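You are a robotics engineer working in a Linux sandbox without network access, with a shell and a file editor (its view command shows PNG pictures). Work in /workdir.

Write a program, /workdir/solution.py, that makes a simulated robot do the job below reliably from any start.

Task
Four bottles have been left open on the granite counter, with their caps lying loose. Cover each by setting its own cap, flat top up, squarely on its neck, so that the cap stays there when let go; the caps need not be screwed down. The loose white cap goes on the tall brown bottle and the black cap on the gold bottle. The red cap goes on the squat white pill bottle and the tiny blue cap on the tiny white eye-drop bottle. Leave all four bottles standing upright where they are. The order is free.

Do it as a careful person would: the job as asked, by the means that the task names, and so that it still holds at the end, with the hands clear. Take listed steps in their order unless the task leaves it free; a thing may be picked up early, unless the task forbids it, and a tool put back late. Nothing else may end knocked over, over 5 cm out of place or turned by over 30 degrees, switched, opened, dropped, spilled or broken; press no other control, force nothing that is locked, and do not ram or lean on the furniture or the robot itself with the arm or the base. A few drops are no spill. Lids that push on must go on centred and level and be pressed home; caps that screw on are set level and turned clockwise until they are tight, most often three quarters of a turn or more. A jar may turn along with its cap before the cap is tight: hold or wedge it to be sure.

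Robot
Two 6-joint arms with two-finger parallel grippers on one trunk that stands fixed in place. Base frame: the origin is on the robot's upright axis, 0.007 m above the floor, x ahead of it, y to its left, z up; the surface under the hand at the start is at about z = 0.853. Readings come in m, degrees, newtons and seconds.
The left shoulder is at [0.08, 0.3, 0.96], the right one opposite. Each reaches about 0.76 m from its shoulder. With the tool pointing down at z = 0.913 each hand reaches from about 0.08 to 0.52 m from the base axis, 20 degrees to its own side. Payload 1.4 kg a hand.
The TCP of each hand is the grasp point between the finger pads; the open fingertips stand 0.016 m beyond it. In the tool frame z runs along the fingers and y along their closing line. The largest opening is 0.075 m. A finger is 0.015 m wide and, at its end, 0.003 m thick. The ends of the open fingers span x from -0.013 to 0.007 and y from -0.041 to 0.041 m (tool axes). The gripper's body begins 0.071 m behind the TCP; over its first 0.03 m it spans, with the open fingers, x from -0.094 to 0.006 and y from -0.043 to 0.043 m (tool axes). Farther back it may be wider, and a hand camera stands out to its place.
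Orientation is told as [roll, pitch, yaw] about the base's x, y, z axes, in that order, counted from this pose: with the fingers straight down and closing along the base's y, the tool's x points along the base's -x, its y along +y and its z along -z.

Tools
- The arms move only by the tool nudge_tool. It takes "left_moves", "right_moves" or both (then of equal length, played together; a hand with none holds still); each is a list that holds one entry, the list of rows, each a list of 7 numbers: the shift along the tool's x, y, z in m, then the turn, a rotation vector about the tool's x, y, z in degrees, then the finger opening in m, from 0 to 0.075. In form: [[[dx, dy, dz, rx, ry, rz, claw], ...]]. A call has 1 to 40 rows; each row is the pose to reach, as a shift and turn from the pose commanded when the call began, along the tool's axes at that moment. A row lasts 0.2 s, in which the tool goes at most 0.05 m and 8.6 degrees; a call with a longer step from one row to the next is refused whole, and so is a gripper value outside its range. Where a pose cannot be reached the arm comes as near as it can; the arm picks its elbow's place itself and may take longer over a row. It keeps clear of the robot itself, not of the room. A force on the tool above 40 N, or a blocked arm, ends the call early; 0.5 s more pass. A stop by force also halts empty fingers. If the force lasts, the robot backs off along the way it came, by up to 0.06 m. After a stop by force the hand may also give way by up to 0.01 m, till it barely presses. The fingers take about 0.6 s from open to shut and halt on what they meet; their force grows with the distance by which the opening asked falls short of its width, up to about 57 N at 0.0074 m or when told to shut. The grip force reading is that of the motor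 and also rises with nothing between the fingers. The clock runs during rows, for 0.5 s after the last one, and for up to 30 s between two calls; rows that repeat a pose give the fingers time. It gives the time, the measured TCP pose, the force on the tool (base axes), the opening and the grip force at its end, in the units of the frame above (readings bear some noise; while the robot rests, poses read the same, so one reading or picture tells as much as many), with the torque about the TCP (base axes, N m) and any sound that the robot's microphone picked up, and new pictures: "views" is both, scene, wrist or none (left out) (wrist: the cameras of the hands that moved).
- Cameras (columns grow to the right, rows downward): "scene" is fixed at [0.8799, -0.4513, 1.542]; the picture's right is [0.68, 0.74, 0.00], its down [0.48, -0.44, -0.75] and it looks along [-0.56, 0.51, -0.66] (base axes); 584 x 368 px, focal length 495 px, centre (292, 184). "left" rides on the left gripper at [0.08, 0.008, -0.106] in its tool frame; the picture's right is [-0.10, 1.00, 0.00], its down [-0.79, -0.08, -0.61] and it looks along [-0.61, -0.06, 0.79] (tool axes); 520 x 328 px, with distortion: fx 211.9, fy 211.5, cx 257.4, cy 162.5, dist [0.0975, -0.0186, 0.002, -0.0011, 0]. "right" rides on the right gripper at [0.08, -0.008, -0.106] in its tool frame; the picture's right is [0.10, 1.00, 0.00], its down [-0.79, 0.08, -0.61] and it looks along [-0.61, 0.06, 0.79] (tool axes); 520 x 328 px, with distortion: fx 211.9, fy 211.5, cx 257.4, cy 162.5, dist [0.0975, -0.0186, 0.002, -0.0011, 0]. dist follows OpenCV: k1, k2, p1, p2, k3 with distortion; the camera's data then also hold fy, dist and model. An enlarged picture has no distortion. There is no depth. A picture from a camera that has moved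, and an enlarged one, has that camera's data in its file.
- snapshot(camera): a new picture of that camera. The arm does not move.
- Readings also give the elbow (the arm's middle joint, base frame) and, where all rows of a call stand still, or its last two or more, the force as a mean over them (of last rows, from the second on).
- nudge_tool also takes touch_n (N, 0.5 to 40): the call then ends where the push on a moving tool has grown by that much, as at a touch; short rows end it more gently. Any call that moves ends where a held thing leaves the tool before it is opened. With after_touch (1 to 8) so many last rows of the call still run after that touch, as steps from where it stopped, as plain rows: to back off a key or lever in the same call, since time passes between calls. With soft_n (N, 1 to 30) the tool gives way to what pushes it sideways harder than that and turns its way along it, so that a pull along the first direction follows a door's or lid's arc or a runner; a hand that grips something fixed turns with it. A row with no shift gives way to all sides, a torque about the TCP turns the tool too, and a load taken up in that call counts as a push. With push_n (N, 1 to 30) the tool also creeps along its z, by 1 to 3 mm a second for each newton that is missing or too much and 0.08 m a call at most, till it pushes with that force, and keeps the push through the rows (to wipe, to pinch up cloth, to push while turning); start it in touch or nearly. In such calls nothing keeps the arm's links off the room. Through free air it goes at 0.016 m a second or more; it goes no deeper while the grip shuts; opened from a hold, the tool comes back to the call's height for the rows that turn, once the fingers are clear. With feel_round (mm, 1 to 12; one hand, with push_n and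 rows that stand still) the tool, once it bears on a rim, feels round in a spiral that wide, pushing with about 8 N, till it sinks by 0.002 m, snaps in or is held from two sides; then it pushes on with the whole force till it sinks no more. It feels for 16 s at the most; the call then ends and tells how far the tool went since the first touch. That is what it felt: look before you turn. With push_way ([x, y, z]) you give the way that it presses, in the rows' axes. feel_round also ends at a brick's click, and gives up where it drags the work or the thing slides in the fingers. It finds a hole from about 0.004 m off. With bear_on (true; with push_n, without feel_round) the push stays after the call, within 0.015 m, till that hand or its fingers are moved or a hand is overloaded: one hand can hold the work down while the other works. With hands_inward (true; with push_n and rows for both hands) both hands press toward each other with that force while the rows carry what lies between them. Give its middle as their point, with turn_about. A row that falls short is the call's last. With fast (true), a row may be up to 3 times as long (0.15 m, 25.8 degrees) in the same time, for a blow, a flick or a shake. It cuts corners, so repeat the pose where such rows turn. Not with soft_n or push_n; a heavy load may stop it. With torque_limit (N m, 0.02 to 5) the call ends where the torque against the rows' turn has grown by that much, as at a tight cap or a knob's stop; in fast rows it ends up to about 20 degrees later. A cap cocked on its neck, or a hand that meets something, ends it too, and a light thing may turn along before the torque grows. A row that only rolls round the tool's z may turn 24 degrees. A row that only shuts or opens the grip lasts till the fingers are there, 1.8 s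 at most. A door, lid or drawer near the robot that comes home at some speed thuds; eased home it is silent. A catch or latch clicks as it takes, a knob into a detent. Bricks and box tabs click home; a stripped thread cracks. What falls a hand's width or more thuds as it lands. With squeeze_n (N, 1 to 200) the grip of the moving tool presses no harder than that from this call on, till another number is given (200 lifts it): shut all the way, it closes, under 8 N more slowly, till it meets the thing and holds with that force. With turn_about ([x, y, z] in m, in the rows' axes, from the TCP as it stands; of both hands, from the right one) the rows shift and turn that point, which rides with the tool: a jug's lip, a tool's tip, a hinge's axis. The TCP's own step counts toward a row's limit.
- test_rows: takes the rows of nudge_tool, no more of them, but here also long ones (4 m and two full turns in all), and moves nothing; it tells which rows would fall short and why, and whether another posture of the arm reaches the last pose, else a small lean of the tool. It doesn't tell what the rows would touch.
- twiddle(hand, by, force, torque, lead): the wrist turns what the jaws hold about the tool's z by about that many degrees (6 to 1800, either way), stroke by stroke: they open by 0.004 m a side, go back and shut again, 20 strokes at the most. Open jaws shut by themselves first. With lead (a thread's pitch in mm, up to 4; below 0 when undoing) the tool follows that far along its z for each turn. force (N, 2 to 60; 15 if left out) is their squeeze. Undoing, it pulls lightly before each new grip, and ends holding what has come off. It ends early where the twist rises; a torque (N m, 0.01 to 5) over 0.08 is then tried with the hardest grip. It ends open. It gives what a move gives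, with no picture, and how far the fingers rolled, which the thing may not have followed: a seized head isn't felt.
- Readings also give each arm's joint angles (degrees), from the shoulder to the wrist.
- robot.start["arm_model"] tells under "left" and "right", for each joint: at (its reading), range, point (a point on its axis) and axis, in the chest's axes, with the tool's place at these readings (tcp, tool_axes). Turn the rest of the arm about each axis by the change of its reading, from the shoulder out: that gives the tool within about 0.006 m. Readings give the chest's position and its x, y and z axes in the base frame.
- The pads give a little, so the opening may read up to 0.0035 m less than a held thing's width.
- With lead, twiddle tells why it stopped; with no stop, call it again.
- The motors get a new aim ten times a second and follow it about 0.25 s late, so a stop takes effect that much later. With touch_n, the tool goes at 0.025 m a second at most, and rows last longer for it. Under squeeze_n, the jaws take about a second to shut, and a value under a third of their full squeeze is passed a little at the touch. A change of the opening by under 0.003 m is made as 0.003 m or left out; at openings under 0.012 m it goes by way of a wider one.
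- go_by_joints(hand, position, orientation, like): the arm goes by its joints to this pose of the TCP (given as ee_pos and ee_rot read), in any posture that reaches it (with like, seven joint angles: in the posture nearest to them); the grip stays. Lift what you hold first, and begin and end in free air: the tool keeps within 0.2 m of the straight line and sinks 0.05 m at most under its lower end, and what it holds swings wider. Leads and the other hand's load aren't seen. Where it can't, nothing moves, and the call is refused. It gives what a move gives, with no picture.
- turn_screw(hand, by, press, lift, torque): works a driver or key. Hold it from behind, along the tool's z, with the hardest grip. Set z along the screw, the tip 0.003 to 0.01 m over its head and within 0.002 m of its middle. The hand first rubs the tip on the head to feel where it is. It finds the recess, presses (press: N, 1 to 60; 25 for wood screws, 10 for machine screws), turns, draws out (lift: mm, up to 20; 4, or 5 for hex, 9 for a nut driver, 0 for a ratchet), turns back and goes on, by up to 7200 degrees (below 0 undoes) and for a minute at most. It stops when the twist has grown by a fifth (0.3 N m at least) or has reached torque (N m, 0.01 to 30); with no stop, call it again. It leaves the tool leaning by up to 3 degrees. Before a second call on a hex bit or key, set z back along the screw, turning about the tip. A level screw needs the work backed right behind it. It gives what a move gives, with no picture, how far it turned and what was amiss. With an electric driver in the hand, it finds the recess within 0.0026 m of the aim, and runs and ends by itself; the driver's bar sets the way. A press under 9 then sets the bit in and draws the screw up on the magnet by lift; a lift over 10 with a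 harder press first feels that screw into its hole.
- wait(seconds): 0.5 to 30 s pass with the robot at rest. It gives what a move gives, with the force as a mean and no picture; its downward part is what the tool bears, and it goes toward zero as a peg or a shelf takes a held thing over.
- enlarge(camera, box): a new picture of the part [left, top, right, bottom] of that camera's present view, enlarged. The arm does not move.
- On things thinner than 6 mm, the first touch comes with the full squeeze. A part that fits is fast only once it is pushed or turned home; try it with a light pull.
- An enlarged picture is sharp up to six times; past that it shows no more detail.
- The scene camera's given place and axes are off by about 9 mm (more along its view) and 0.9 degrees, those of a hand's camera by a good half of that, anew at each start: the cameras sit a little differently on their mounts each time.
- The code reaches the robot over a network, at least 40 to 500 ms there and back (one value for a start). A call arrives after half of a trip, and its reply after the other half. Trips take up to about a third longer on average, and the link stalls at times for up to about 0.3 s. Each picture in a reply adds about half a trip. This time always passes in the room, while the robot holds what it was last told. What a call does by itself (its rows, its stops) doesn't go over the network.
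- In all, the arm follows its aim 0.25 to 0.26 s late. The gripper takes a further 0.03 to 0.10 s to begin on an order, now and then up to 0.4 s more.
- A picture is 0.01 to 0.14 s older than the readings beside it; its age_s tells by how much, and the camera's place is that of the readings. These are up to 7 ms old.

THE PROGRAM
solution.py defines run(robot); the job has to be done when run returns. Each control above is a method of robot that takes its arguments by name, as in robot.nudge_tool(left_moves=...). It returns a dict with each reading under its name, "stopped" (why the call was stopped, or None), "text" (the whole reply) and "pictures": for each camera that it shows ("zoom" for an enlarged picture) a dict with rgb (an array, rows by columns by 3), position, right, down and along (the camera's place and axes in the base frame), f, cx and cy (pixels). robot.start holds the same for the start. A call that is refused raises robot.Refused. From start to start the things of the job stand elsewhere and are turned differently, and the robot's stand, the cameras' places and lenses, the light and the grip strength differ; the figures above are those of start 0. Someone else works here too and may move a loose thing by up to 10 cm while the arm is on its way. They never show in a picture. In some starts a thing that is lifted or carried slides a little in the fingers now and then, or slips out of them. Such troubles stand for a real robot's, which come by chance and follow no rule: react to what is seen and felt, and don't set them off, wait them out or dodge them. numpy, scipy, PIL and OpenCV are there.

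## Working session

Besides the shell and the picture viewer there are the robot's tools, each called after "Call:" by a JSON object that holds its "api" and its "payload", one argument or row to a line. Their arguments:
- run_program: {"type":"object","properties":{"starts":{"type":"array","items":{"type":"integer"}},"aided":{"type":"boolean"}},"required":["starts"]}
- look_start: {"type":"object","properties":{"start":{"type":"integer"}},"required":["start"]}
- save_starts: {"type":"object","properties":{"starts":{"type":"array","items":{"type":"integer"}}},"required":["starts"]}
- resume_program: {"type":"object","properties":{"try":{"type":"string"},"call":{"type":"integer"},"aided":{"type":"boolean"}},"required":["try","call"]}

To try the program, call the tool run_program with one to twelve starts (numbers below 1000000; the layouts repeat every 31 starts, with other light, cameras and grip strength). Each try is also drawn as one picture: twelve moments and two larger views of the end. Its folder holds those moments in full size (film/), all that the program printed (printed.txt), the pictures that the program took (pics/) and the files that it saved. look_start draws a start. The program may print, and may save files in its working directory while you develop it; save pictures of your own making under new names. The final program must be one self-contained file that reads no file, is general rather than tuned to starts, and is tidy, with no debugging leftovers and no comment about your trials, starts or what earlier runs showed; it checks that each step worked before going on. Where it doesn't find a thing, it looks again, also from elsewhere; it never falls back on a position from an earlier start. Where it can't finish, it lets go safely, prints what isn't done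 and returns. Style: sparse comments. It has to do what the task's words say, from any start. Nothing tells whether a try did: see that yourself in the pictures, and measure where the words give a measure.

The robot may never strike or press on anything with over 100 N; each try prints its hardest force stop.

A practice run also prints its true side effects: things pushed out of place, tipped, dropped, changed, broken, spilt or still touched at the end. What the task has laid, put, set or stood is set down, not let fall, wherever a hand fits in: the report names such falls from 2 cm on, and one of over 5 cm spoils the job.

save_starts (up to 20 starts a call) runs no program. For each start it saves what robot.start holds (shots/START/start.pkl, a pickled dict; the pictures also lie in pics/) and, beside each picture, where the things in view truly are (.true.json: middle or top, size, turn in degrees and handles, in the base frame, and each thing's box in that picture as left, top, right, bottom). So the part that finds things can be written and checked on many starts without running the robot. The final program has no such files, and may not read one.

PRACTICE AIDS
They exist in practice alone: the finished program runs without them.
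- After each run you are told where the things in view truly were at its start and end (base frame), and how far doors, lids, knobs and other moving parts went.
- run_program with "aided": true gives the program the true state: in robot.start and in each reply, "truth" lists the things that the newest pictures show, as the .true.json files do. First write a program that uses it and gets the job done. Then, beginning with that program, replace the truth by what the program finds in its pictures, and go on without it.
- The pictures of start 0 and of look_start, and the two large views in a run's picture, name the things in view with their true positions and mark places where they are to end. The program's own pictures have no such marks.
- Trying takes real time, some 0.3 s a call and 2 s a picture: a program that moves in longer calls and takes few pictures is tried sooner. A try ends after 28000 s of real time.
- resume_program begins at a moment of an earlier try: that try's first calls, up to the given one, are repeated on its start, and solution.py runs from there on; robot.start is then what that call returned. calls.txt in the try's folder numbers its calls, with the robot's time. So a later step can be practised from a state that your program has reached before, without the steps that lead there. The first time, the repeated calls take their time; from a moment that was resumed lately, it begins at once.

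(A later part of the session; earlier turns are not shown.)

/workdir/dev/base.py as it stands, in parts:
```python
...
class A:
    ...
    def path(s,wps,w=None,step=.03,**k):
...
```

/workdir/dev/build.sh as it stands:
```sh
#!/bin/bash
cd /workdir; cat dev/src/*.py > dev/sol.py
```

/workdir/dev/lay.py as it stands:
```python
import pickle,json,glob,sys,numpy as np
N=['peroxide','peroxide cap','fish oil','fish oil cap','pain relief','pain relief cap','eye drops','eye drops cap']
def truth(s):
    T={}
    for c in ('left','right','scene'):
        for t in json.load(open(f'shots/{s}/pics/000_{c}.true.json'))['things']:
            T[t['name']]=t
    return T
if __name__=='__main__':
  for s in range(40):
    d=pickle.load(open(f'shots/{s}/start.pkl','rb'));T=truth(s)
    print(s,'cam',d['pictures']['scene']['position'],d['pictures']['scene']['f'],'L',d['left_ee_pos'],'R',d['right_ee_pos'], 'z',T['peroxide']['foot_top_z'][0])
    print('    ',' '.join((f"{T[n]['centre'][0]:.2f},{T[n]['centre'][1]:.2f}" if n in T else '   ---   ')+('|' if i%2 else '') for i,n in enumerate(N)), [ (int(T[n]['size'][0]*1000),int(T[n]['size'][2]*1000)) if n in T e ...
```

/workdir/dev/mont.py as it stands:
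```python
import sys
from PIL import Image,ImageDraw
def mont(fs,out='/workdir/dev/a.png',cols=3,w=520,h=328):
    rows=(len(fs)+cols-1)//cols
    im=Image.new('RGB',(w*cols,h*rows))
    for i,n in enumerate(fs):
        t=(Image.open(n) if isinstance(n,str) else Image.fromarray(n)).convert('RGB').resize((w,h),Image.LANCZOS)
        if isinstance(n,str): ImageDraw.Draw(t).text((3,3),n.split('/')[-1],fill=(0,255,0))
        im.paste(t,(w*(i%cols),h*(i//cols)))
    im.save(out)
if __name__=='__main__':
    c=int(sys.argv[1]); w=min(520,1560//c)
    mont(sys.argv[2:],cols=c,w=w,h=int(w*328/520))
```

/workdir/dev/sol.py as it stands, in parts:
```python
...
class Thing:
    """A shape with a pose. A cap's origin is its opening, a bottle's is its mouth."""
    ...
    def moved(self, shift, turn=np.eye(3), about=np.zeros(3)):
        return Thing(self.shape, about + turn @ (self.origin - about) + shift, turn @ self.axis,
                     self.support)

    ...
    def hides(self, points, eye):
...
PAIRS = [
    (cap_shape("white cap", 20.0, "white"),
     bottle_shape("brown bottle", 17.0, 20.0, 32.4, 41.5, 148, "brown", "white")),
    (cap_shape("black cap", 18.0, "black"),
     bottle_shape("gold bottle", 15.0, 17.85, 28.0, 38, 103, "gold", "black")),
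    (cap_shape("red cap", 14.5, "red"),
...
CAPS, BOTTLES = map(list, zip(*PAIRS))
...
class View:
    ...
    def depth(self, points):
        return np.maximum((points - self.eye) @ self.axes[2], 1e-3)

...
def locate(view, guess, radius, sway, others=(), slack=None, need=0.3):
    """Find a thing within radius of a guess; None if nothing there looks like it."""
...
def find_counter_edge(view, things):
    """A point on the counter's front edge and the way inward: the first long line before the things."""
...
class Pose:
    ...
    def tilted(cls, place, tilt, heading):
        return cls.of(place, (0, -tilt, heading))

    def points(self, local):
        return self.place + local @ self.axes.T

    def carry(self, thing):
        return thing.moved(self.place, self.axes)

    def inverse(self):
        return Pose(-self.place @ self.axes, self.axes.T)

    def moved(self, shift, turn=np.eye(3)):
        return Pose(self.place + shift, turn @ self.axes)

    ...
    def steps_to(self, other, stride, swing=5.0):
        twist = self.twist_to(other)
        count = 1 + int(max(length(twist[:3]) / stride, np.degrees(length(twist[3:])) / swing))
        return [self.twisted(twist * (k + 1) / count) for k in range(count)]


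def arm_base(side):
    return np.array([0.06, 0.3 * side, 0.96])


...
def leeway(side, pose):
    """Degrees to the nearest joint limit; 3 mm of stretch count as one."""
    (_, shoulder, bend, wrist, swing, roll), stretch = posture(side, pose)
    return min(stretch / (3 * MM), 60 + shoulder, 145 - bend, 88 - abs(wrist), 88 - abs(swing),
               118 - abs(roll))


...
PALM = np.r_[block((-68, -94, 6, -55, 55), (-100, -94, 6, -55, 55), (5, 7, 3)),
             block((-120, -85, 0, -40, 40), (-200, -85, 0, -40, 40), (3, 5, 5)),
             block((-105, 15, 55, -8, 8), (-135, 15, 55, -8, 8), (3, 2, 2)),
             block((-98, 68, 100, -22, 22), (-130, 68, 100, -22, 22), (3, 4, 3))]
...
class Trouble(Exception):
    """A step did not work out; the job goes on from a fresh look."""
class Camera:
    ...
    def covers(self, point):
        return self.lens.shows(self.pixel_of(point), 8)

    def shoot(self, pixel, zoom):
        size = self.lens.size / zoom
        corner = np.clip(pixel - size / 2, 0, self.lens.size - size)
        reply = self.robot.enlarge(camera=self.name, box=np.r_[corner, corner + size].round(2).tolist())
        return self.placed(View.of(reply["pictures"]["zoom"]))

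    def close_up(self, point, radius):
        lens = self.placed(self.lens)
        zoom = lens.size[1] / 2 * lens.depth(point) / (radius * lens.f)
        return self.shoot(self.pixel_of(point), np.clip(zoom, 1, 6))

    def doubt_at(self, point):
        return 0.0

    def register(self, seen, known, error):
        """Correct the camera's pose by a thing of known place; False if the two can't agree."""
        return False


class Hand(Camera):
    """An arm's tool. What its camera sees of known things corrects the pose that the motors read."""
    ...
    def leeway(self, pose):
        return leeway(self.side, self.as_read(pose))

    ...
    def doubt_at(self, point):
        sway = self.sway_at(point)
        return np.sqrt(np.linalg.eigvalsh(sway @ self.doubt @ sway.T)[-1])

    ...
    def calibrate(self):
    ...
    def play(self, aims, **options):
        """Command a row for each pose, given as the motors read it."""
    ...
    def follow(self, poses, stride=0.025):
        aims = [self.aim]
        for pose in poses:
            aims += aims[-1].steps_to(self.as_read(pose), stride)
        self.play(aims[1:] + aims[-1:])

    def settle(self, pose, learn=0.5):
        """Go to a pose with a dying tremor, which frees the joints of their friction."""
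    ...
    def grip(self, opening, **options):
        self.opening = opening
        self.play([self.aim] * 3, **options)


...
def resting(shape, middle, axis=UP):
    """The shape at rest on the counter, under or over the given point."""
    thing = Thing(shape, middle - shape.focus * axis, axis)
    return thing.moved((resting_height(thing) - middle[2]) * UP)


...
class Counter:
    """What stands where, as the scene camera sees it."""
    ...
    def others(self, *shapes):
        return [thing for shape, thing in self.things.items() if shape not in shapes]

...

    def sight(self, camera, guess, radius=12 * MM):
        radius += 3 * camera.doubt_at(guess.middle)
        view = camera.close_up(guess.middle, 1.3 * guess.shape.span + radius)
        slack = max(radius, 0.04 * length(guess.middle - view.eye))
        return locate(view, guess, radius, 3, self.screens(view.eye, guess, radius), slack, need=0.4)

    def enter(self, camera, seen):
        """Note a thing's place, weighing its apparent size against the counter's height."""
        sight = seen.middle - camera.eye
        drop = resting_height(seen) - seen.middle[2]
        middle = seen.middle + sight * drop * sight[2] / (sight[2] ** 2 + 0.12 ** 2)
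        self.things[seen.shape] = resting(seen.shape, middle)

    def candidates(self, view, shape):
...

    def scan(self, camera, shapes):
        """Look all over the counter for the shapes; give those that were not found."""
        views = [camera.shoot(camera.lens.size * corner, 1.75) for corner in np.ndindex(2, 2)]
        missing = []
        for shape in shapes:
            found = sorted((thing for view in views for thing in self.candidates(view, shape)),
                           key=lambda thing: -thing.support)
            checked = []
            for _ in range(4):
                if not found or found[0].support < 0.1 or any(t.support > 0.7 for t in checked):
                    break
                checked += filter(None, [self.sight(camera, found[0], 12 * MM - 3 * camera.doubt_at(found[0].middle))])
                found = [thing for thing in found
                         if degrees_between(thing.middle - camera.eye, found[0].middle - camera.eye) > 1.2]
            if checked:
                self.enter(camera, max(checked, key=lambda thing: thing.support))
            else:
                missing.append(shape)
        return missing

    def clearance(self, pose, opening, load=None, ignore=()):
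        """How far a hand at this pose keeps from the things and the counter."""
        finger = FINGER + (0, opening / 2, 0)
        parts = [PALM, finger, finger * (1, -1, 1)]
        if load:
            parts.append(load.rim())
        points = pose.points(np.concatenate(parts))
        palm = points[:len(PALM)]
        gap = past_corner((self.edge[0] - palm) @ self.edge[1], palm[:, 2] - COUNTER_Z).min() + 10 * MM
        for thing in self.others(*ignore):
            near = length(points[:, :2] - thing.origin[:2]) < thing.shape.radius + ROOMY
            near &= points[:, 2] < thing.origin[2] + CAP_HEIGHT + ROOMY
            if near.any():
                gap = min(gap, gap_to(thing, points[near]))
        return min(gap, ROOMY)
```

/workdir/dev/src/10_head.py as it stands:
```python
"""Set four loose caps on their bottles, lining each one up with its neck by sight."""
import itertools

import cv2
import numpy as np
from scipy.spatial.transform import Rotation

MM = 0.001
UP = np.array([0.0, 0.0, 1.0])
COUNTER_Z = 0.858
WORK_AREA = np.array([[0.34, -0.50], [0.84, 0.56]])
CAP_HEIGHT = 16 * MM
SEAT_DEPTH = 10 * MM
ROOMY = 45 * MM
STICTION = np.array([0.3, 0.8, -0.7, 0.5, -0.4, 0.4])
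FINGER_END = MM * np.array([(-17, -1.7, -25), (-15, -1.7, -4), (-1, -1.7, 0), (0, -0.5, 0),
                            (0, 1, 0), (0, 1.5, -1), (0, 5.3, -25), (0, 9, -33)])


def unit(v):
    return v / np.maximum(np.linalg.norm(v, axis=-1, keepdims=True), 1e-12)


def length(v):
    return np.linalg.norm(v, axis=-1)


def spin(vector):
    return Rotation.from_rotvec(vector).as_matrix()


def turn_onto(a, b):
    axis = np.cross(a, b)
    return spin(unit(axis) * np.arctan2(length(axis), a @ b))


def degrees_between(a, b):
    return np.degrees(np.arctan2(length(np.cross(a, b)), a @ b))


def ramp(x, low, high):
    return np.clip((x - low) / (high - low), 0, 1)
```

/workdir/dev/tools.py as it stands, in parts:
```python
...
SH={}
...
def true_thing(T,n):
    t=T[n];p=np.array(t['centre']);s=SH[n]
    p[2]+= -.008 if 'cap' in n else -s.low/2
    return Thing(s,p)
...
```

View /workdir/dev/a.png

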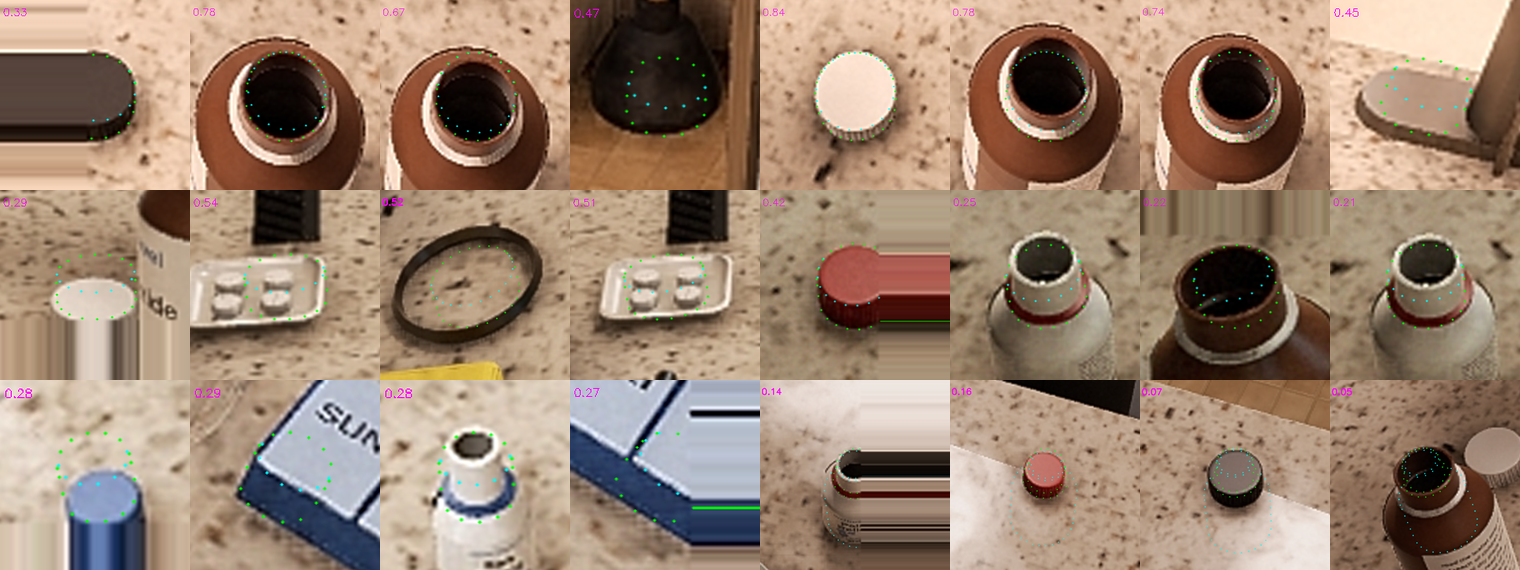

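```bash
cd /workdir/dev; python - <<'E'
p='src/60_world.py';s=open(p).read()
a=s.index("    def sight(");b=s.index("    def enter(")
s=s[:a]+'''    def sight(self, camera, guess, radius, extra=()):
        if not camera.covers(guess.middle):
            return None
        view = camera.close_up(guess.middle, 1.3 * guess.shape.span + radius)
        slack = max(radius, 0.04 * length(guess.middle - view.eye))
        screens = [*self.screens(view.eye, guess, radius), *extra]
        return locate(view, guess, radius, 3, screens, slack, need=0.4)

'''+s[b:]
a=s.index("    def scan(");b=s.index("    def clearance(")
s=s[:a]+'''    def scan(self, camera, shapes):
        """Look all over the counter for the shapes; give those that were not found."""
        views = [camera.shoot(camera.lens.size * corner, 1.7) for corner in np.ndindex(2, 2) if shapes]
        missing = []
        for shape in shapes:
            found = [thing for view in views for thing in self.candidates(view, shape)]
            taken, checked = self.others(shape), []
            for thing in sorted(found, key=lambda thing: -thing.support):
                if thing.support < 0.12 or len(checked) == 5 or any(t and t.support > 0.75 for t in checked):
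                    break
                beyond = camera.eye + 1.2 * (thing.middle - camera.eye)
                if not any(other.hides(beyond[None], camera.eye)[0] for other in taken):
                    taken.append(thing)
                    checked.append(self.sight(camera, thing, 10 * MM))
            best = max(filter(None, checked), key=lambda thing: thing.support, default=None)
            if best and best.support > 0.55:
                self.enter(camera, best)
            else:
                missing.append(shape)
        return missing

    def confirm(self, camera, shape, error=2 * MM):
        """Whether the camera sees a thing about where it was. The camera takes its bearings from it."""
        known = self.things[shape]
        seen = self.sight(camera, known, 10 * MM + 2.5 * camera.doubt_at(known.middle), camera.carried())
        return bool(seen) and camera.register(seen, known, error)

'''+s[b:]
open(p,'w').write(s)
p='src/50_hand.py';s=open(p).read()
s=s.replace('''        """Correct the camera's pose by a thing of known place; False if the two can't agree."""
        return False
''','''        return degrees_between(seen.middle - self.eye, known.middle - self.eye) < 0.5

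    def carried(self):
        return []
''')
s=s.replace('''    def register(self, seen, known, error):
        sight =''','''    def carried(self):
        return [self.pose.carry(self.load)] if self.load else []

    def register(self, seen, known, error):
        """Correct the hand's pose by a thing of known place; False if the two can't agree."""
        sight =''')
open(p,'w').write(s)
E
cat > src/70_plan.py <<'E'
# ---------------------------------------------------------------- planning

def parked(hand):
    return Pose.tilted((0.28, 0.34 * hand.side, 1.12), 30, -10 * hand.side).moved(hand.shift, hand.lean)


def bearing(hand, point):
    x, y, _ = point - arm_base(hand.side)
    return np.degrees(np.arctan2(y, x))


def jaw_room(cap):
    return 2 * cap.radius + 22 * MM


def grasp_pose(cap, tilt, heading):
    """The pads span the cap's wall, and the fingertips end just above what it rests on."""
    axes = Pose.tilted(cap.origin, tilt, heading).axes
    place = cap.origin - axes @ PAD_POINT
    place[2] = cap.origin[2] + 3 * MM - axes[2] @ TIP_CORNER
    return Pose(place, axes)


def hover_pose(load, bottle, gap, axes):
    """The tool pose, turned least from these axes, that holds a cap level over a bottle."""
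    axes = turn_onto(axes @ load.axis, bottle.axis) @ axes
    return Pose(bottle.origin + gap * bottle.axis - axes @ load.origin, axes)


def strain(leeway_left, gap):
    """How unwelcome a pose is, by its distance from joint limits and from things."""
    cost = 10 * ramp(leeway_left, 9, 0) ** 2 + 25 * ramp(gap, ROOMY, 0) ** 3
    return cost + HOPELESS * (leeway_left < 1 or gap < 4 * MM)


def best_heading(counter, hand, target, pose_at, opening, load=None):
    options = []
    for swing in range(-70, 71, 7):
        pose = pose_at(bearing(hand, target.origin) + swing)
        room = min(hand.leeway(pose.moved(rise * UP)) for rise in (0, 10 * MM))
        gap = counter.clearance(pose, opening, load, [target.shape]) if room > 1 else 0
        options.append((strain(room, gap) + (swing / 40) ** 2, pose))
    return min(options, key=lambda option: option[0])


def plan_pick(counter, hand, cap, tilt):
    return best_heading(counter, hand, cap, lambda heading: grasp_pose(cap, tilt, heading),
                        jaw_room(cap.shape))


def plan_place(counter, hand, load, bottle):
    tilt = degrees_between(load.axis, -UP)

    def pose_at(heading):
        return hover_pose(load, bottle, 0, Pose.tilted(bottle.origin, tilt, heading).axes)

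    return best_heading(counter, hand, bottle, pose_at, jaw_room(load.shape), load)


def plan_transfer(counter, hands, cap, bottle):
    """The easiest way from cap to bottle: its cost, the hand and the tool's tilt."""
    options = []
    for hand, tilt in itertools.product(hands, range(26, 67, 4)):
        load = grasp_pose(cap, tilt, 0).inverse().carry(cap)
        cost = plan_place(counter, hand, load, bottle)[0] + ((tilt - 28) / 14) ** 2
        if cost < HOPELESS:
            cost += plan_pick(counter, hand, cap, tilt)[0]
        options.append((cost, hand, tilt))
    return min(options, key=lambda option: option[0])


def within_reach(hand, pose):
    """The pose, tilted outward as far as the arm needs to get there."""
    hinge = spin(np.radians(bearing(hand, pose.place)) * UP)[:, 1]
    options = [pose.moved(0, spin(-np.radians(more) * hinge)) for more in range(0, 46, 3)]
    return max(options, key=lambda option: min(hand.leeway(option), 3))


def plan_route(counter, hand, goal):
    """Waypoints to the goal: up, across and down, no higher than it takes to keep clear."""
    start, options = hand.pose, []

    def gap(pose):
        return counter.clearance(pose, hand.width, hand.load)

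    enough = min(35 * MM, gap(start) - 2 * MM, gap(goal) - 2 * MM)
    lowest = min(start.place[2], goal.place[2])
    for height in np.arange(lowest, max(lowest, SAFE_Z) + 0.03, 0.025):
        raised = [within_reach(hand, end.moved((height - end.place[2]) * UP)) if height > end.place[2]
                  else end for end in (start, goal)]
        legs = [start, *raised, goal]
        worst = min(gap(pose) for a, b in zip(legs, legs[1:]) for pose in a.steps_to(b, 0.015))
        options.append((worst, legs[1:]))
        if worst >= enough:
            break
    return max(options, key=lambda option: option[0])[1]


def plan_witness(counter, witness, hand, bottle):
    """A pose from which the free hand's camera sees the bottle from the working hand's side."""
    ahead = unit((bottle.origin - hand.eye) * (1, 1, 0))
    arm = np.linspace(arm_base(hand.side), bottle.origin, 20)
    arm = np.r_[arm, hand.pose.points(PALM)][:, :2]
    options = []
    for angle, away, tilt in itertools.product(range(30, 111, 8), (0.2, 0.26, 0.34), (35, 50)):
        way = spin(-np.radians(angle) * witness.side * UP) @ ahead
        place = np.append((bottle.origin - away * way)[:2], SAFE_Z)
        pose = Pose.tilted(place, tilt, np.degrees(np.arctan2(way[1], way[0])))
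        eye = pose.points(witness.mount)
        inward = max((point - counter.edge[0]) @ counter.edge[1] for point in (eye, place))
        apart = min(length(arm - point[:2]).min() for point in (eye, place))
        if witness.leeway(pose) > 3 and inward < 0.17 and apart > 0.15:
            screened = any(thing.hides(bottle.middle[None], eye)[0] for thing in counter.others(bottle.shape))
            cost = ((angle - 85) / 30) ** 2 + 8 * away + len(counter.screens(eye, bottle)) + 5 * screened
            options.append((cost, pose))
    return min(options, key=lambda option: option[0], default=(0, parked(witness)))[1]


E
cat > src/80_job.py <<'E'
# ---------------------------------------------------------------- the job

class Job:
    def __init__(self, robot):
        self.scene = Camera(robot, "scene")
        self.hands = [Hand(robot, "left", 1), Hand(robot, "right", -1)]
        self.counter = Counter()

    def other(self, hand):
        return self.hands[hand is self.hands[0]]

    def travel(self, hand, goal):
        hand.follow(plan_route(self.counter, hand, within_reach(hand, goal)))

    def park(self):
        for hand in self.hands:
            if length(hand.pose.place - parked(hand).place) > 0.02:
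                self.travel(hand, parked(hand))

    def prepare(self):
        counter = self.counter
        for hand in self.hands:
            hand.follow([hand.pose.moved((-0.02, 0, 0.11)), parked(hand)])
            hand.calibrate()
        missing = counter.scan(self.scene, BOTTLES + CAPS)
        counter.edge = find_counter_edge(self.scene.shoot(0, 1), counter.others())
        for hand in self.hands:
            self.take_bearings(hand, hand.pose.place, 4)
            missing = counter.scan(hand, missing)

    def take_bearings(self, hand, point, count):
        """Fix the hand's pose by the things nearest to a point; give those that it saw."""
        seen = []
        for thing in sorted(self.counter.others(), key=lambda thing: length((thing.origin - point)[:2]))[:count + 1]:
            error = 1.5 * MM + 0.02 * length((thing.origin - point)[:2])
            if len(seen) < count and self.counter.confirm(hand, thing.shape, error):
                seen.append(thing.shape)
        return seen

    def pick(self, hand, shape, tilt):
        counter = self.counter
        cap = counter.things[shape]
        grasp = plan_pick(counter, hand, cap, tilt)[1]
        back = -unit(grasp.axes[:, 2] * (1, 1, 0))
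        hand.grip(jaw_room(shape))
        self.travel(hand, grasp.moved(0.18 * UP + 0.11 * back))
        self.take_bearings(hand, cap.origin, 4)
        for rise, stand_off in ((0.08, 0.02), (0.03, 0)):
            self.travel(hand, grasp.moved(rise * UP + stand_off * back))
            if not counter.confirm(hand, shape, 0.5 * MM):
                raise Trouble(f"the {shape.name} is not where it was")
        hand.settle(grasp.moved(18 * MM * UP), learn=1)
        if not counter.confirm(hand, shape, 0.5 * MM):
            raise Trouble(f"the {shape.name} is not where it was")
        hand.settle(grasp.moved(2 * MM * UP))
        counter.confirm(hand, shape, 0.5 * MM)
        hand.settle(grasp)
        hand.grip(0, squeeze_n=SQUEEZE)
        load = hand.pose.inverse().carry(counter.things.pop(shape))
        hand.load = Thing(shape, load.origin * (1, 0, 1), load.axis * (1, 0, 1))
        hand.follow([grasp.moved(0.04 * UP)], 0.012)
        self.check_load(hand)

    def check_load(self, hand):
        cap = hand.carried()[0]
        view = hand.close_up(cap.middle, 1.3 * cap.shape.span + 8 * MM)
        seen = locate(view, cap, 8 * MM, 8)
        if seen:
            hand.load = hand.pose.inverse().carry(seen)

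    def gauge(self, hand, bottle, cameras):
        """The held cap's pose over the bottle, from the pictures that show them both."""
        cap, sightings = hand.carried()[0], []
        for camera in cameras:
            radius = 5 * MM + 2 * camera.doubt_at(bottle.origin)
            middle = (cap.middle + bottle.middle) / 2
            view = camera.close_up(middle, length(cap.middle - middle) + 1.2 * cap.shape.span + radius)
            screens = self.counter.screens(view.eye, bottle)
            slack = max(radius, 0.02 * view.depth(middle))
            neck = locate(view, bottle, radius, 2, [cap, *screens], slack)
            if not neck:
                continue
            turn = turn_onto(bottle.axis, neck.axis)
            seen = locate(view, cap.moved(neck.origin - bottle.origin, turn, bottle.origin), radius, 5, screens)
            if seen:
                sightings.append((seen.moved(bottle.origin - neck.origin, turn.T, neck.origin),
                                  turn.T @ (seen.origin - view.eye)))
                cap = fuse(sightings)
            camera.register(neck, bottle, 0.3 * MM)
        if sightings:
            hand.load = hand.pose.inverse().carry(cap)
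            return cap

    def approach(self, hand, shape):
        counter, witness = self.counter, self.other(hand)
        bottle = counter.things[shape]
        pose = plan_place(counter, hand, hand.load, bottle)[1]
        self.travel(hand, pose.moved(0.04 * UP))
        if not counter.confirm(hand, shape, 0.5 * MM):
            raise Trouble(f"the {shape.name} is not where it was")
        witness.opening = 0.075
        self.travel(witness, plan_witness(counter, witness, hand, bottle))
        self.take_bearings(witness, bottle.origin, 2)
        hand.settle(within_reach(hand, pose.moved(14 * MM * UP)), learn=1)


E
cat >> src/37_marks.py <<'E'
def fuse(sightings):
    """One pose from several (thing, line of sight). Each counts most across its picture."""
    sums = np.zeros((2, 3, 4))
    for thing, sight in sightings:
        across = unit(np.cross(sight, UP))
        ways = np.array([across, np.cross(unit(sight), across), unit(sight)])
        errors = (0.15 * MM, 0.5 * MM, 0.012 * length(sight)), (1, 3, 3)
        for total, error, value in zip(sums, errors, (thing.origin, thing.axis)):
            weight = (ways.T * (thing.support / np.array(error)) ** 2) @ ways
            total += np.c_[weight, weight @ value]
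    return Thing(thing.shape, *(np.linalg.solve(total[:, :3], total[:, 3]) for total in sums))


E
python - <<'E'
p='src/10_head.py';s=open(p).read()
s=s.replace("ROOMY =","SAFE_Z = COUNTER_Z + 0.21\nSQUEEZE = 30\nHOPELESS = 100\nPAD_POINT = MM * np.array([2, 0, 11])\nTIP_CORNER = MM * np.array([5, 0, 16])\nROOMY =")
open(p,'w').write(s)
E
cat > rec.py <<'E'
"""dev-only: logs what sol does"""
import sys,time,pickle,traceback; sys.path.insert(0,'/workdir/dev')
import sol
from sol import *
np.set_printoptions(precision=1,suppress=True,linewidth=200)
TN=['peroxide','fish oil','pain relief','eye drops']
NAME={}
for n,(c,b) in zip(TN,PAIRS): NAME[b]=n;NAME[c]=n+' cap'
class S: clock=0;T={};calls=0;locs=[];views=[];data=[];f=None;last=None
def log(*a):
    if S.f is None: S.f=open('log.txt','w')
    print('%5.1f c%d'%(S.clock,S.calls),*a,file=S.f,flush=True)
def mm(v): return np.round(np.array(v)*1000,1)
def lean(a): return np.round(np.degrees(a[:2]),1)
class Rec:
    def __init__(s,robot):
        s.rb=robot;s.start=robot.start;s.Refused=robot.Refused;s.upd(robot.start)
    def upd(s,r):
        S.clock=r.get('clock',S.clock)
        for t in r.get('truth',[]):
            o=S.T.get(t['name']);S.T[t['name']]=t
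            if o and 'cap' not in t['name'] and (length(np.array(o['centre'])-t['centre'])>.0015 or abs(o['tilt']-t['tilt'])>1): log('TRUTH moved',t['name'],mm(np.array(t['centre'])-o['centre']),t['tilt'])
    def __getattr__(s,n):
        def f(**k):
            S.calls+=1
            r=getattr(s.rb,n)(**k);s.upd(r)
            if n!='enlarge':
                S.last=r
                for l in r['text'].split('\n'):
                    if not l.startswith(('clock','left_','right_','chest')) and 'joints allow' not in l: log('TEXT',l[:200])
            return r
        return f
_locate=sol.locate
def pack(t): return t and (NAME[t.shape],t.origin,t.axis,t.support)
def locate2(view,guess,radius,sway,others=(),slack=None,need=.3):
    t=_locate(view,guess,radius,sway,others,slack,-1)
    if not S.views or S.views[-1][0] is not view:
        if S.views: S.views[-1][0]=None
        S.views.append([view,cv2.imencode('.png',view.rgb.astype(np.uint8))[1],view.eye,view.axes,view.f,view.centre,view.cam])
    S.locs.append(dict(view=len(S.views)-1,guess=pack(guess),radius=radius,sway=sway,others=[pack(o) for o in others],slack=slack,res=pack(t),truth=dict(S.T),caller=sys._getframe(1).f_code.co_name))
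    log('  L%d'%(len(S.locs)-1),view.cam,guess.shape.name,'r%.0f d%.0f'%(radius*1000,view.depth(guess.origin)*1000),mm(t.origin-guess.origin),lean(t.axis),'s%.2f'%t.support,'' if t.support>need else 'MISS')
    return t if t.support>need else None
sol.locate=locate2
def wrap(obj,name,before=None,after=None):
    f=getattr(obj,name)
    def g(*a,**k):
        if before: before(*a,**k)
        r=f(*a,**k)
        if after: after(r,*a,**k)
        return r
    setattr(obj,name,g)
wrap(Camera,'shoot',after=lambda r,s,*a:setattr(r,'cam',s.name))
def true_mid(sh):
    t=S.T.get(NAME[sh])
    if not t: return np.full(3,np.nan)
    return np.array(t['centre'])+(sh.focus-(sh.low+sh.high)/2)*UP
def rpy(P): return Rotation.from_matrix(P.axes*(-1,1,-1)).as_euler('xyz',degrees=True)
wrap(Counter,'enter',after=lambda r,s,c,t:log('ENTER',t.shape.name,mm(s.things[t.shape].origin),s.things[t.shape].axis,'err',mm(s.things[t.shape].middle-true_mid(t.shape))))
wrap(Hand,'register',after=lambda r,s,*a:log('     reg',r,mm(s.shift),Rotation.from_matrix(s.lean).as_rotvec(degrees=True)))
wrap(Hand,'calibrate',after=lambda r,s:log('mount',s.name,mm(s.mount)))
wrap(Hand,'follow',after=lambda r,s,p,*a,**k:log('follow',s.name,[round(x.place[2],3) for x in p[:-1]],mm(p[-1].place),rpy(p[-1]),'err',mm(s.pose.place-p[-1].place),'w%.1f'%(s.width*1000)))
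wrap(Hand,'settle',after=lambda r,s,p,*a,**k:log('settle',s.name,mm(p.place),rpy(p),'lee %.1f'%s.leeway(p),'err',mm(s.pose.place-p.place),'w%.1f'%(s.width*1000)))
wrap(sol,'plan_transfer',after=lambda r,c,h,cap,b:log('PLAN',cap.shape.name,'%.1f'%r[0],r[1].name,r[2]))
wrap(Job,'check_load',before=lambda s,h:log('load before',mm(h.load.origin),lean(h.carried()[0].axis)),after=lambda r,s,h:log('load after',mm(h.load.origin),lean(h.carried()[0].axis)))
def true_rel(b):
    c,t=S.T.get(NAME[b.shape]+' cap'),S.T.get(NAME[b.shape])
    return (mm(np.array(c['centre'])-t['centre']-(.008-b.shape.low/2)*UP),c['tilt'],t['tilt']) if c and t else ()
wrap(sol,'fuse',before=lambda s:setattr(S,'sightings',list(s)))
wrap(Job,'gauge',after=lambda r,s,h,b,*a:log('GAUGE',*((mm(r.origin-b.origin),lean(r.axis),'|',*[mm(t.origin-b.origin) for t,_ in S.sightings]) if r else ['none']),'true',*true_rel(b)))
def main(robot,fn):
    t0=time.process_time()
    try: fn(Rec(robot))
    except Exception: log(traceback.format_exc());print(traceback.format_exc()[-300:])
    log('cpu',time.process_time()-t0)
    if S.views: S.views[-1][0]=None
    pickle.dump(dict(locs=S.locs,views=S.views,data=S.data),open('log.pkl','wb'))
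E
./build.sh
cat > ../solution.py <<'E'
import sys; sys.path.insert(0,'/workdir/dev')
from rec import *
def body(robot):
    job=Job(robot);job.prepare();C=job.counter
    for cap,bot in PAIRS[::-1]:
        cost,hand,tilt=sol.plan_transfer(C,job.hands,C.things[cap],C.things[bot])
        job.pick(hand,cap,tilt);job.approach(hand,bot);b=C.things[bot]
        cams=[hand,job.other(hand),job.scene];ok=False
        for attempt in range(4):
            for i in range(5):
                c=job.gauge(hand,b,cams);d=c.origin-b.origin
                if length(d[:2])<.0005 and d[2]<.0065 and d[2]>.001: break
                hand.settle(hover_pose(hand.load,b,.0045,hand.pose.axes))
            hand.play(hand.aim.steps_to(hand.aim.moved(-.012*UP),.002))
            c=job.gauge(hand,b,cams)
            hand.play(hand.aim.steps_to(hand.aim.moved(-.003*UP),.002))
            c=job.gauge(hand,b,cams)
            if (c.origin-b.origin)[2]<-.002:
                hand.play(hand.aim.steps_to(hand.aim.moved(-(.010+(c.origin-b.origin)[2])*UP),.002))
                c=job.gauge(hand,b,cams);ok=True;break
            hand.settle(hand.pose.moved(.006*UP))
        print(cap.name,ok,attempt)
        if not ok: return
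        hand.grip(hand.width+.016);hand.load=None
        hand.follow([within_reach(hand,hand.pose.moved(.04*UP))],.008)
        C.things[cap]=Thing(cap,b.origin-SEAT_DEPTH*UP)
        job.travel(job.other(hand),parked(job.other(hand)));job.park()
def run(robot): main(robot,body)
E
```

```text
(no output)
```

Call:
{"api": "run_program", "payload": {
  "starts": [5,0],
  "aided": true
}}

```text
start 5: the program ran to its end; ended at 4 s after 1 calls; force stops 0; side effects: none; picture: runs/008_start5/film.png
truly, at the start (base frame, m): eye drops cap middle [0.494, 0.287, 0.874], turned 2.0 degrees; eye drops middle [0.6, 0.312, 0.895], turned 3.0 degrees; pain relief cap middle [0.5, 0.127, 0.874], turned 2.0 degrees; pain relief middle [0.63, 0.149, 0.902], turned 86.0 degrees; fish oil cap middle [0.496, -0.033, 0.874], turned 2.0 degrees; fish oil middle [0.58, -0.028, 0.917], turned 66.0 degrees; peroxide cap middle [0.522, -0.212, 0.874], turned 2.0 degrees; peroxide middle [0.627, -0.178, 0.94], turned 158.0 degrees; third oak chest top drawer middle [0.713, -0.311, 0.757], slid to 0.0 (shut 0.0, open 0.42); makeup brush middle [0.753, -0.224, 0.877], turned 87.0 degrees; pill dish middle [0.76, -0.414, 0.871], turned 2.0 degrees; first oak chest top drawer middle [0.683, 0.499, 0.757], slid to 0.0 (shut 0.0, open 0.42); third oak chest third drawer middle [0.71, -0.311, 0.604], slid to 0.0 (shut 0.0, open 0.42); blue wednesday lid middle [0.832, -0.281, 0.891], turned to -0.0 degrees (shut 0.0, open 115.0); blue tuesday lid middle [0.831, -0.251, 0.891], turned to -0.0 degrees (shut 0.0, open 115.0); blue thursday lid middle [0.833, -0.31, 0.891], turned to -0.0 degrees (shut 0.0, open 115.0)
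truly, at the end (base frame, m): eye drops cap middle [0.494, 0.287, 0.874], turned 2.0 degrees; eye drops middle [0.6, 0.312, 0.895], turned 3.0 degrees; pain relief cap middle [0.5, 0.127, 0.874], turned 2.0 degrees; pain relief middle [0.63, 0.149, 0.902], turned 86.0 degrees; fish oil cap middle [0.496, -0.033, 0.874], turned 2.0 degrees; fish oil middle [0.58, -0.028, 0.917], turned 66.0 degrees; peroxide cap middle [0.522, -0.212, 0.874], turned 2.0 degrees; peroxide middle [0.627, -0.178, 0.94], turned 158.0 degrees; third oak chest top drawer middle [0.713, -0.311, 0.757], slid to 0.0 (shut 0.0, open 0.42); makeup brush middle [0.753, -0.224, 0.877], turned 87.0 degrees; pill dish middle [0.76, -0.414, 0.871], turned 2.0 degrees; third oak chest third drawer middle [0.71, -0.311, 0.604], slid to 0.0 (shut 0.0, open 0.42); blue wednesday lid middle [0.832, -0.281, 0.891], turned to -0.0 degrees (shut 0.0, open 115.0); blue tuesday lid middle [0.831, -0.251, 0.891], turned to -0.0 degrees (shut 0.0, open 115.0); blue thursday lid middle [0.833, -0.31, 0.891], turned to -0.0 degrees (shut 0.0, open 115.0); blue friday lid middle [0.834, -0.34, 0.891], turned to -0.0 degrees (shut 0.0, open 115.0)
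truly, parts that move: third oak chest top drawer slides from 0 (shut) to 420 (open) mm: 0 at the start, 0 to 0 on the way, 0 at the end; first oak chest top drawer slides from 0 (shut) to 420 (open) mm: 0 at the start, 0 to 0 on the way, 0 at the end; third oak chest third drawer slides from 0 (shut) to 420 (open) mm: 0 at the start, 0 to 0 on the way, 0 at the end; blue wednesday lid turns from 0 (shut) to 115 (open) degrees: -0 at the start, -0 to -0 on the way, -0 at the end; blue tuesday lid turns from 0 (shut) to 115 (open) degrees: -0 at the start, -0 to -0 on the way, -0 at the end; blue thursday lid turns from 0 (shut) to 115 (open) degrees: -0 at the start, -0 to -0 on the way, -0 at the end; blue friday lid turns from 0 (shut) to 115 (open) degrees: -0 at the start, -0 to -0 on the way, -0 at the end
t in t['name'] and (length(np.array(o['centre'])-t['centre'])>.0015 or abs(o['tilt']-t['tilt'])>1): log('TRUTH moved',t['name'],mm(np.array(t['centre'])-o['centre']),t['tilt'])
                                                                                                ~^^^^^^^^
KeyError: 'tilt'

start 0: the program ran to its end; ended at 4 s after 1 calls; force stops 0; side effects: none; picture: runs/008_start0/film.png
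truly, at the start (base frame, m): eye drops cap middle [0.472, 0.205, 0.861], turned -5.0 degrees; eye drops middle [0.549, 0.191, 0.882], turned -177.0 degrees; pain relief cap middle [0.457, 0.046, 0.861], turned -5.0 degrees; pain relief middle [0.564, -0.089, 0.889], turned -41.0 degrees; fish oil cap middle [0.432, -0.113, 0.861], turned -5.0 degrees; fish oil middle [0.591, -0.211, 0.904], turned -37.0 degrees; peroxide cap middle [0.435, -0.294, 0.861], turned -5.0 degrees; peroxide middle [0.465, -0.194, 0.927], turned -108.0 degrees; third oak chest top drawer middle [0.611, -0.416, 0.744], slid to 0.0 (shut 0.0, open 0.42); calcium tablet middle [0.633, -0.511, 0.86], turned 75.0 degrees; night guard middle [0.717, 0.293, 0.858], turned 15.0 degrees; toothbrush middle [0.698, 0.153, 0.863], turned 83.0 degrees; first oak chest top drawer middle [0.687, 0.39, 0.744], slid to 0.0 (shut 0.0, open 0.42); calcium tablet middle [0.631, -0.535, 0.86], turned -5.0 degrees; pill dish middle [0.644, -0.524, 0.858], turned -5.0 degrees; calcium tablet middle [0.657, -0.514, 0.86], turned 115.0 degrees
truly, at the end (base frame, m): eye drops cap middle [0.472, 0.205, 0.861], turned -5.0 degrees; eye drops middle [0.549, 0.191, 0.882], turned -177.0 degrees; pain relief cap middle [0.457, 0.046, 0.861], turned -5.0 degrees; pain relief middle [0.564, -0.089, 0.889], turned -41.0 degrees; fish oil cap middle [0.432, -0.113, 0.861], turned -5.0 degrees; fish oil middle [0.591, -0.211, 0.904], turned -37.0 degrees; peroxide cap middle [0.435, -0.294, 0.861], turned -5.0 degrees; peroxide middle [0.465, -0.194, 0.927], turned -108.0 degrees; third oak chest top drawer middle [0.611, -0.416, 0.744], slid to 0.0 (shut 0.0, open 0.42); calcium tablet middle [0.633, -0.511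, 0.86], turned 75.0 degrees; calcium tablet middle [0.631, -0.535, 0.86], turned -5.0 degrees; pill dish middle [0.644, -0.524, 0.858], turned -5.0 degrees; calcium tablet middle [0.657, -0.514, 0.86], turned 115.0 degrees; calcium tablet middle [0.655, -0.538, 0.86], turned 35.0 degrees; rinse glass middle [0.75, -0.248, 0.899], turned -5.0 degrees; ring dish middle [0.686, -0.076, 0.863], turned -5.0 degrees
truly, parts that move: third oak chest top drawer slides from 0 (shut) to 420 (open) mm: 0 at the start, 0 to 0 on the way, 0 at the end; first oak chest top drawer slides from 0 (shut) to 420 (open) mm: 0 at the start, 0 to 0 on the way, 0 at the end
t in t['name'] and (length(np.array(o['centre'])-t['centre'])>.0015 or abs(o['tilt']-t['tilt'])>1): log('TRUTH moved',t['name'],mm(np.array(t['centre'])-o['centre']),t['tilt'])
                                                                                                ~^^^^^^^^
KeyError: 'tilt'
```

```bash
cd /workdir/dev; python - <<'E'
s=open('rec.py').read()
s=s.replace("            o=S.T.get(t['name'])","            if t['name'] not in NAME.values(): continue\n            o=S.T.get(t['name'])")
open('rec.py','w').write(s)
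E
cat > plan_test.py <<'E'
from tools import *
import os,time;os.chdir('/workdir')
from lay import truth
class R: pass
for s in range(31):
    r=R();r.start=pickle.load(open(f'shots/{s}/start.pkl','rb'));T=truth(s)
    job=Job(r);C=job.counter
    if len([n for n in SH if n in T])<8: print(s,'partial');continue
    for n in SH: C.things[SH[n]]=resting(SH[n],true_thing(T,n).middle)
    for h in job.hands: h.shift=np.array([0,0,COUNTER_Z-T['peroxide']['foot_top_z'][0]])
    a=np.radians(T['fish oil cap']['yaw']);inw=np.array([np.cos(a),np.sin(a),0])
    C.edge=(C.things[SH['fish oil cap']].origin-.062*inw,inw)
    t0=time.time();o=[]
    for c,b in PAIRS:
        cost,h,tilt=plan_transfer(C,job.hands,C.things[c],C.things[b])
        g=plan_pick(C,h,C.things[c],tilt)[1];load=g.inverse().carry(C.things[c]);p=plan_place(C,h,load,C.things[b])[1]
        o.append('%s%d c%4.1f gap%2.0f/%2.0f lee%2.0f'%(h.name[0],tilt,cost,C.clearance(g,jaw_room(c),None,[c])*1000,C.clearance(p,jaw_room(c),load,[b])*1000,h.leeway(p)))
    print('%2d'%s,' | '.join(o),round(time.time()-t0,1))
E
python plan_test.py
```

```text
 0 r38 c 1.7 gap38/45 lee33 | r42 c 4.8 gap35/36 lee21 | r34 c 0.3 gap45/41 lee14 | l26 c 0.0 gap45/45 lee19 0.9
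 1 r54 c 3.4 gap45/45 lee12 | r38 c 0.6 gap40/45 lee15 | l50 c 3.4 gap36/45 lee 8 | l38 c 0.5 gap45/45 lee12 0.7
 2 r54 c 3.4 gap45/45 lee11 | r38 c 0.5 gap41/45 lee14 | l30 c 1.3 gap36/45 lee28 | l30 c 0.2 gap45/37 lee12 0.9
 3 r38 c 0.5 gap45/45 lee13 | r54 c14.1 gap11/45 lee47 | l50 c 2.8 gap36/45 lee13 | l46 c 1.7 gap45/45 lee12 0.8
 4 r54 c 3.4 gap45/45 lee11 | l50 c 2.5 gap45/45 lee10 | l30 c 0.0 gap42/45 lee16 | l30 c 0.1 gap41/45 lee34 0.8
 5 r50 c 2.5 gap45/45 lee14 | r46 c 1.8 gap39/45 lee14 | l42 c 1.0 gap45/45 lee12 | l30 c 0.0 gap45/45 lee11 0.7
 6 r50 c 2.5 gap45/45 lee11 | r42 c 2.0 gap30/45 lee11 | l26 c10.8 gap13/45 lee29 | l30 c 0.1 gap40/45 lee25 0.9
 7 r42 c 1.1 gap45/45 lee10 | l50 c 2.6 gap45/45 lee10 | l30 c 0.4 gap37/45 lee24 | l30 c 2.7 gap31/45 lee39 0.8
 8 r38 c 0.5 gap45/45 lee14 | r38 c 0.5 gap45/45 lee14 | r42 c 1.5 gap34/45 lee12 | l58 c 4.9 gap45/38 lee12 0.8
 9 r58 c 4.6 gap45/45 lee11 | l54 c 3.5 gap44/45 lee10 | l46 c 5.5 gap32/31 lee10 | l26 c 0.0 gap45/45 lee23 0.7
10 r42 c 1.0 gap45/45 lee11 | r38 c 3.5 gap45/24 lee10 | l42 c 1.0 gap42/45 lee12 | l26 c 3.3 gap23/45 lee35 0.9
11 r42 c 8.6 gap19/45 lee39 | r42 c 4.2 gap37/45 lee12 | l38 c 0.5 gap45/45 lee14 | l30 c 0.1 gap45/45 lee 9 0.8
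12 r38 c 0.9 gap38/45 lee24 | l46 c 1.7 gap45/45 lee12 | l30 c 0.0 gap45/45 lee15 | l26 c 0.0 gap45/45 lee14 0.8
13 r54 c 3.4 gap45/45 lee13 | r46 c 1.7 gap45/45 lee14 | l26 c 4.5 gap21/45 lee32 | l38 c 0.7 gap40/45 lee12 0.8
14 r38 c 0.5 gap45/45 lee12 | r46 c 2.9 gap45/37 lee 8 | r50 c 2.7 gap43/45 lee 9 | l50 c 2.5 gap45/45 lee11 0.6
15 r38 c 0.6 gap45/45 lee11 | r38 c 0.5 gap45/45 lee12 | l30 c 1.1 gap34/45 lee21 | l38 c 5.7 gap25/45 lee13 0.8
16 r38 c 3.2 gap36/45 lee29 | l34 c120.8 gap 3/45 lee31 | l34 c 3.7 gap30/45 lee20 | l26 c 0.0 gap45/45 lee31 1.0
17 r38 c 0.5 gap44/45 lee11 | r42 c 1.0 gap45/45 lee11 | r34 c 5.9 gap22/45 lee 9 | l46 c 2.0 gap45/45 lee 9 0.8
18 r42 c 1.0 gap41/45 lee12 | r58 c 4.6 gap45/45 lee12 | l50 c 3.2 gap45/33 lee10 | l34 c 0.3 gap45/40 lee10 0.7
19 r42 c 6.7 gap24/45 lee37 | r54 c 7.3 gap32/45 lee13 | l38 c 1.1 gap38/45 lee16 | l62 c 8.0 gap45/40 lee 6 0.7
20 r50 c 2.5 gap45/45 lee10 | r46 c 1.8 gap38/45 lee13 | l38 c 1.4 gap33/45 lee14 | l30 c 0.0 gap45/45 lee11 0.8
21 r58 c 4.6 gap45/45 lee13 | l42 c 1.2 gap45/45 lee 9 | l42 c 1.3 gap37/40 lee11 | l30 c 3.6 gap29/45 lee37 0.7
22 r46 c 1.7 gap45/45 lee11 | r38 c 0.5 gap45/45 lee10 | l42 c 1.0 gap45/45 lee11 | l26 c 1.1 gap35/45 lee35 0.8
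23 r50 c 2.7 gap45/45 lee 9 | l46 c 1.7 gap45/45 lee14 | l30 c 0.0 gap40/45 lee25 | l34 c 0.2 gap45/45 lee14 0.8
24 r46 c 1.7 gap45/45 lee12 | r34 c 4.3 gap29/45 lee20 | l58 c 8.8 gap21/40 lee13 | l26 c 2.7 gap31/45 lee30 0.9
25 r50 c 2.5 gap45/45 lee14 | l38 c 0.5 gap45/45 lee11 | l30 c 0.0 gap45/41 lee11 | l34 c 0.3 gap45/45 lee 9 0.8
26 r50 c 2.5 gap45/45 lee11 | l42 c 1.0 gap45/45 lee10 | l30 c 0.0 gap45/45 lee15 | l26 c 4.0 gap23/45 lee35 0.8
27 r42 c 1.1 gap45/45 lee10 | r38 c 0.5 gap45/45 lee11 | l54 c 3.4 gap45/45 lee12 | l38 c 0.9 gap45/45 lee 8 0.6
28 r42 c 1.4 gap45/45 lee 9 | l54 c 4.1 gap39/33 lee11 | l34 c 0.2 gap45/45 lee14 | l46 c 1.7 gap45/45 lee12 0.8
29 r42 c 1.0 gap45/45 lee11 | r54 c14.0 gap39/12 lee 9 | l30 c 0.1 gap40/45 lee13 | l30 c 0.7 gap36/45 lee34 0.8
30 r38 c 0.6 gap45/45 lee10 | r34 c 2.1 gap33/45 lee20 | l38 c 1.8 gap36/44 lee20 | l38 c 1.2 gap45/33 lee11 0.9
```

Call:
{"api": "run_program", "payload": {
  "starts": [5],
  "aided": true
}}

```text
start 5: the program ran to its end; ended at 405 s after 301 calls; force stops 0; side effects: none; picture: runs/009_start5/film.png
truly, at the start (base frame, m): eye drops cap middle [0.494, 0.287, 0.874], turned 2.0 degrees; eye drops middle [0.6, 0.312, 0.895], turned 3.0 degrees; pain relief cap middle [0.5, 0.127, 0.874], turned 2.0 degrees; pain relief middle [0.63, 0.149, 0.902], turned 86.0 degrees; fish oil cap middle [0.496, -0.033, 0.874], turned 2.0 degrees; fish oil middle [0.58, -0.028, 0.917], turned 66.0 degrees; peroxide cap middle [0.522, -0.212, 0.874], turned 2.0 degrees; peroxide middle [0.627, -0.178, 0.94], turned 158.0 degrees; third oak chest top drawer middle [0.713, -0.311, 0.757], slid to 0.0 (shut 0.0, open 0.42); makeup brush middle [0.753, -0.224, 0.877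], turned 87.0 degrees; pill dish middle [0.76, -0.414, 0.871], turned 2.0 degrees; first oak chest top drawer middle [0.683, 0.499, 0.757], slid to 0.0 (shut 0.0, open 0.42); third oak chest third drawer middle [0.71, -0.311, 0.604], slid to 0.0 (shut 0.0, open 0.42); blue wednesday lid middle [0.832, -0.281, 0.891], turned to -0.0 degrees (shut 0.0, open 115.0); blue tuesday lid middle [0.831, -0.251, 0.891], turned to -0.0 degrees (shut 0.0, open 115.0); blue thursday lid middle [0.833, -0.31, 0.891], turned to -0.0 degrees (shut 0.0, open 115.0)
truly, at the end (base frame, m): eye drops cap middle [0.603, 0.312, 0.922], turned 6.0 degrees; eye drops middle [0.603, 0.312, 0.895], turned 5.0 degrees; pain relief cap middle [0.631, 0.149, 0.937], turned 10.0 degrees; pain relief middle [0.631, 0.149, 0.902], turned 86.0 degrees; fish oil cap middle [0.58, -0.029, 0.967], turned 5.0 degrees; fish oil middle [0.58, -0.029, 0.917], turned 66.0 degrees; peroxide cap middle [0.626, -0.178, 1.012], turned 4.0 degrees; peroxide middle [0.626, -0.178, 0.94], turned 158.0 degrees
truly, parts that move: third oak chest top drawer slides from 0 (shut) to 420 (open) mm: 0 at the start, 0 to 0 on the way, 0 at the end; first oak chest top drawer slides from 0 (shut) to 420 (open) mm: 0 at the start, 0 to 0 on the way, 0 at the end; third oak chest third drawer slides from 0 (shut) to 420 (open) mm: 0 at the start, 0 to 0 on the way, 0 at the end; blue wednesday lid turns from 0 (shut) to 115 (open) degrees: -0 at the start, -0 to -0 on the way, -0 at the end; blue tuesday lid turns from 0 (shut) to 115 (open) degrees: -0 at the start, -0 to -0 on the way, -0 at the end; blue thursday lid turns from 0 (shut) to 115 (open) degrees: -0 at the start, -0 to -0 on the way, -0 at the end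; blue friday lid turns from 0 (shut) to 115 (open) degrees: -0 at the start, -0 to -0 on the way, -0 at the end; second oak cupboard drawer slides from 0 (shut) to 420 (open) mm: 0 at the start, 0 to 0 on the way, 0 at the end
blue cap True 0
red cap True 1
black cap True 0
white cap True 0
```

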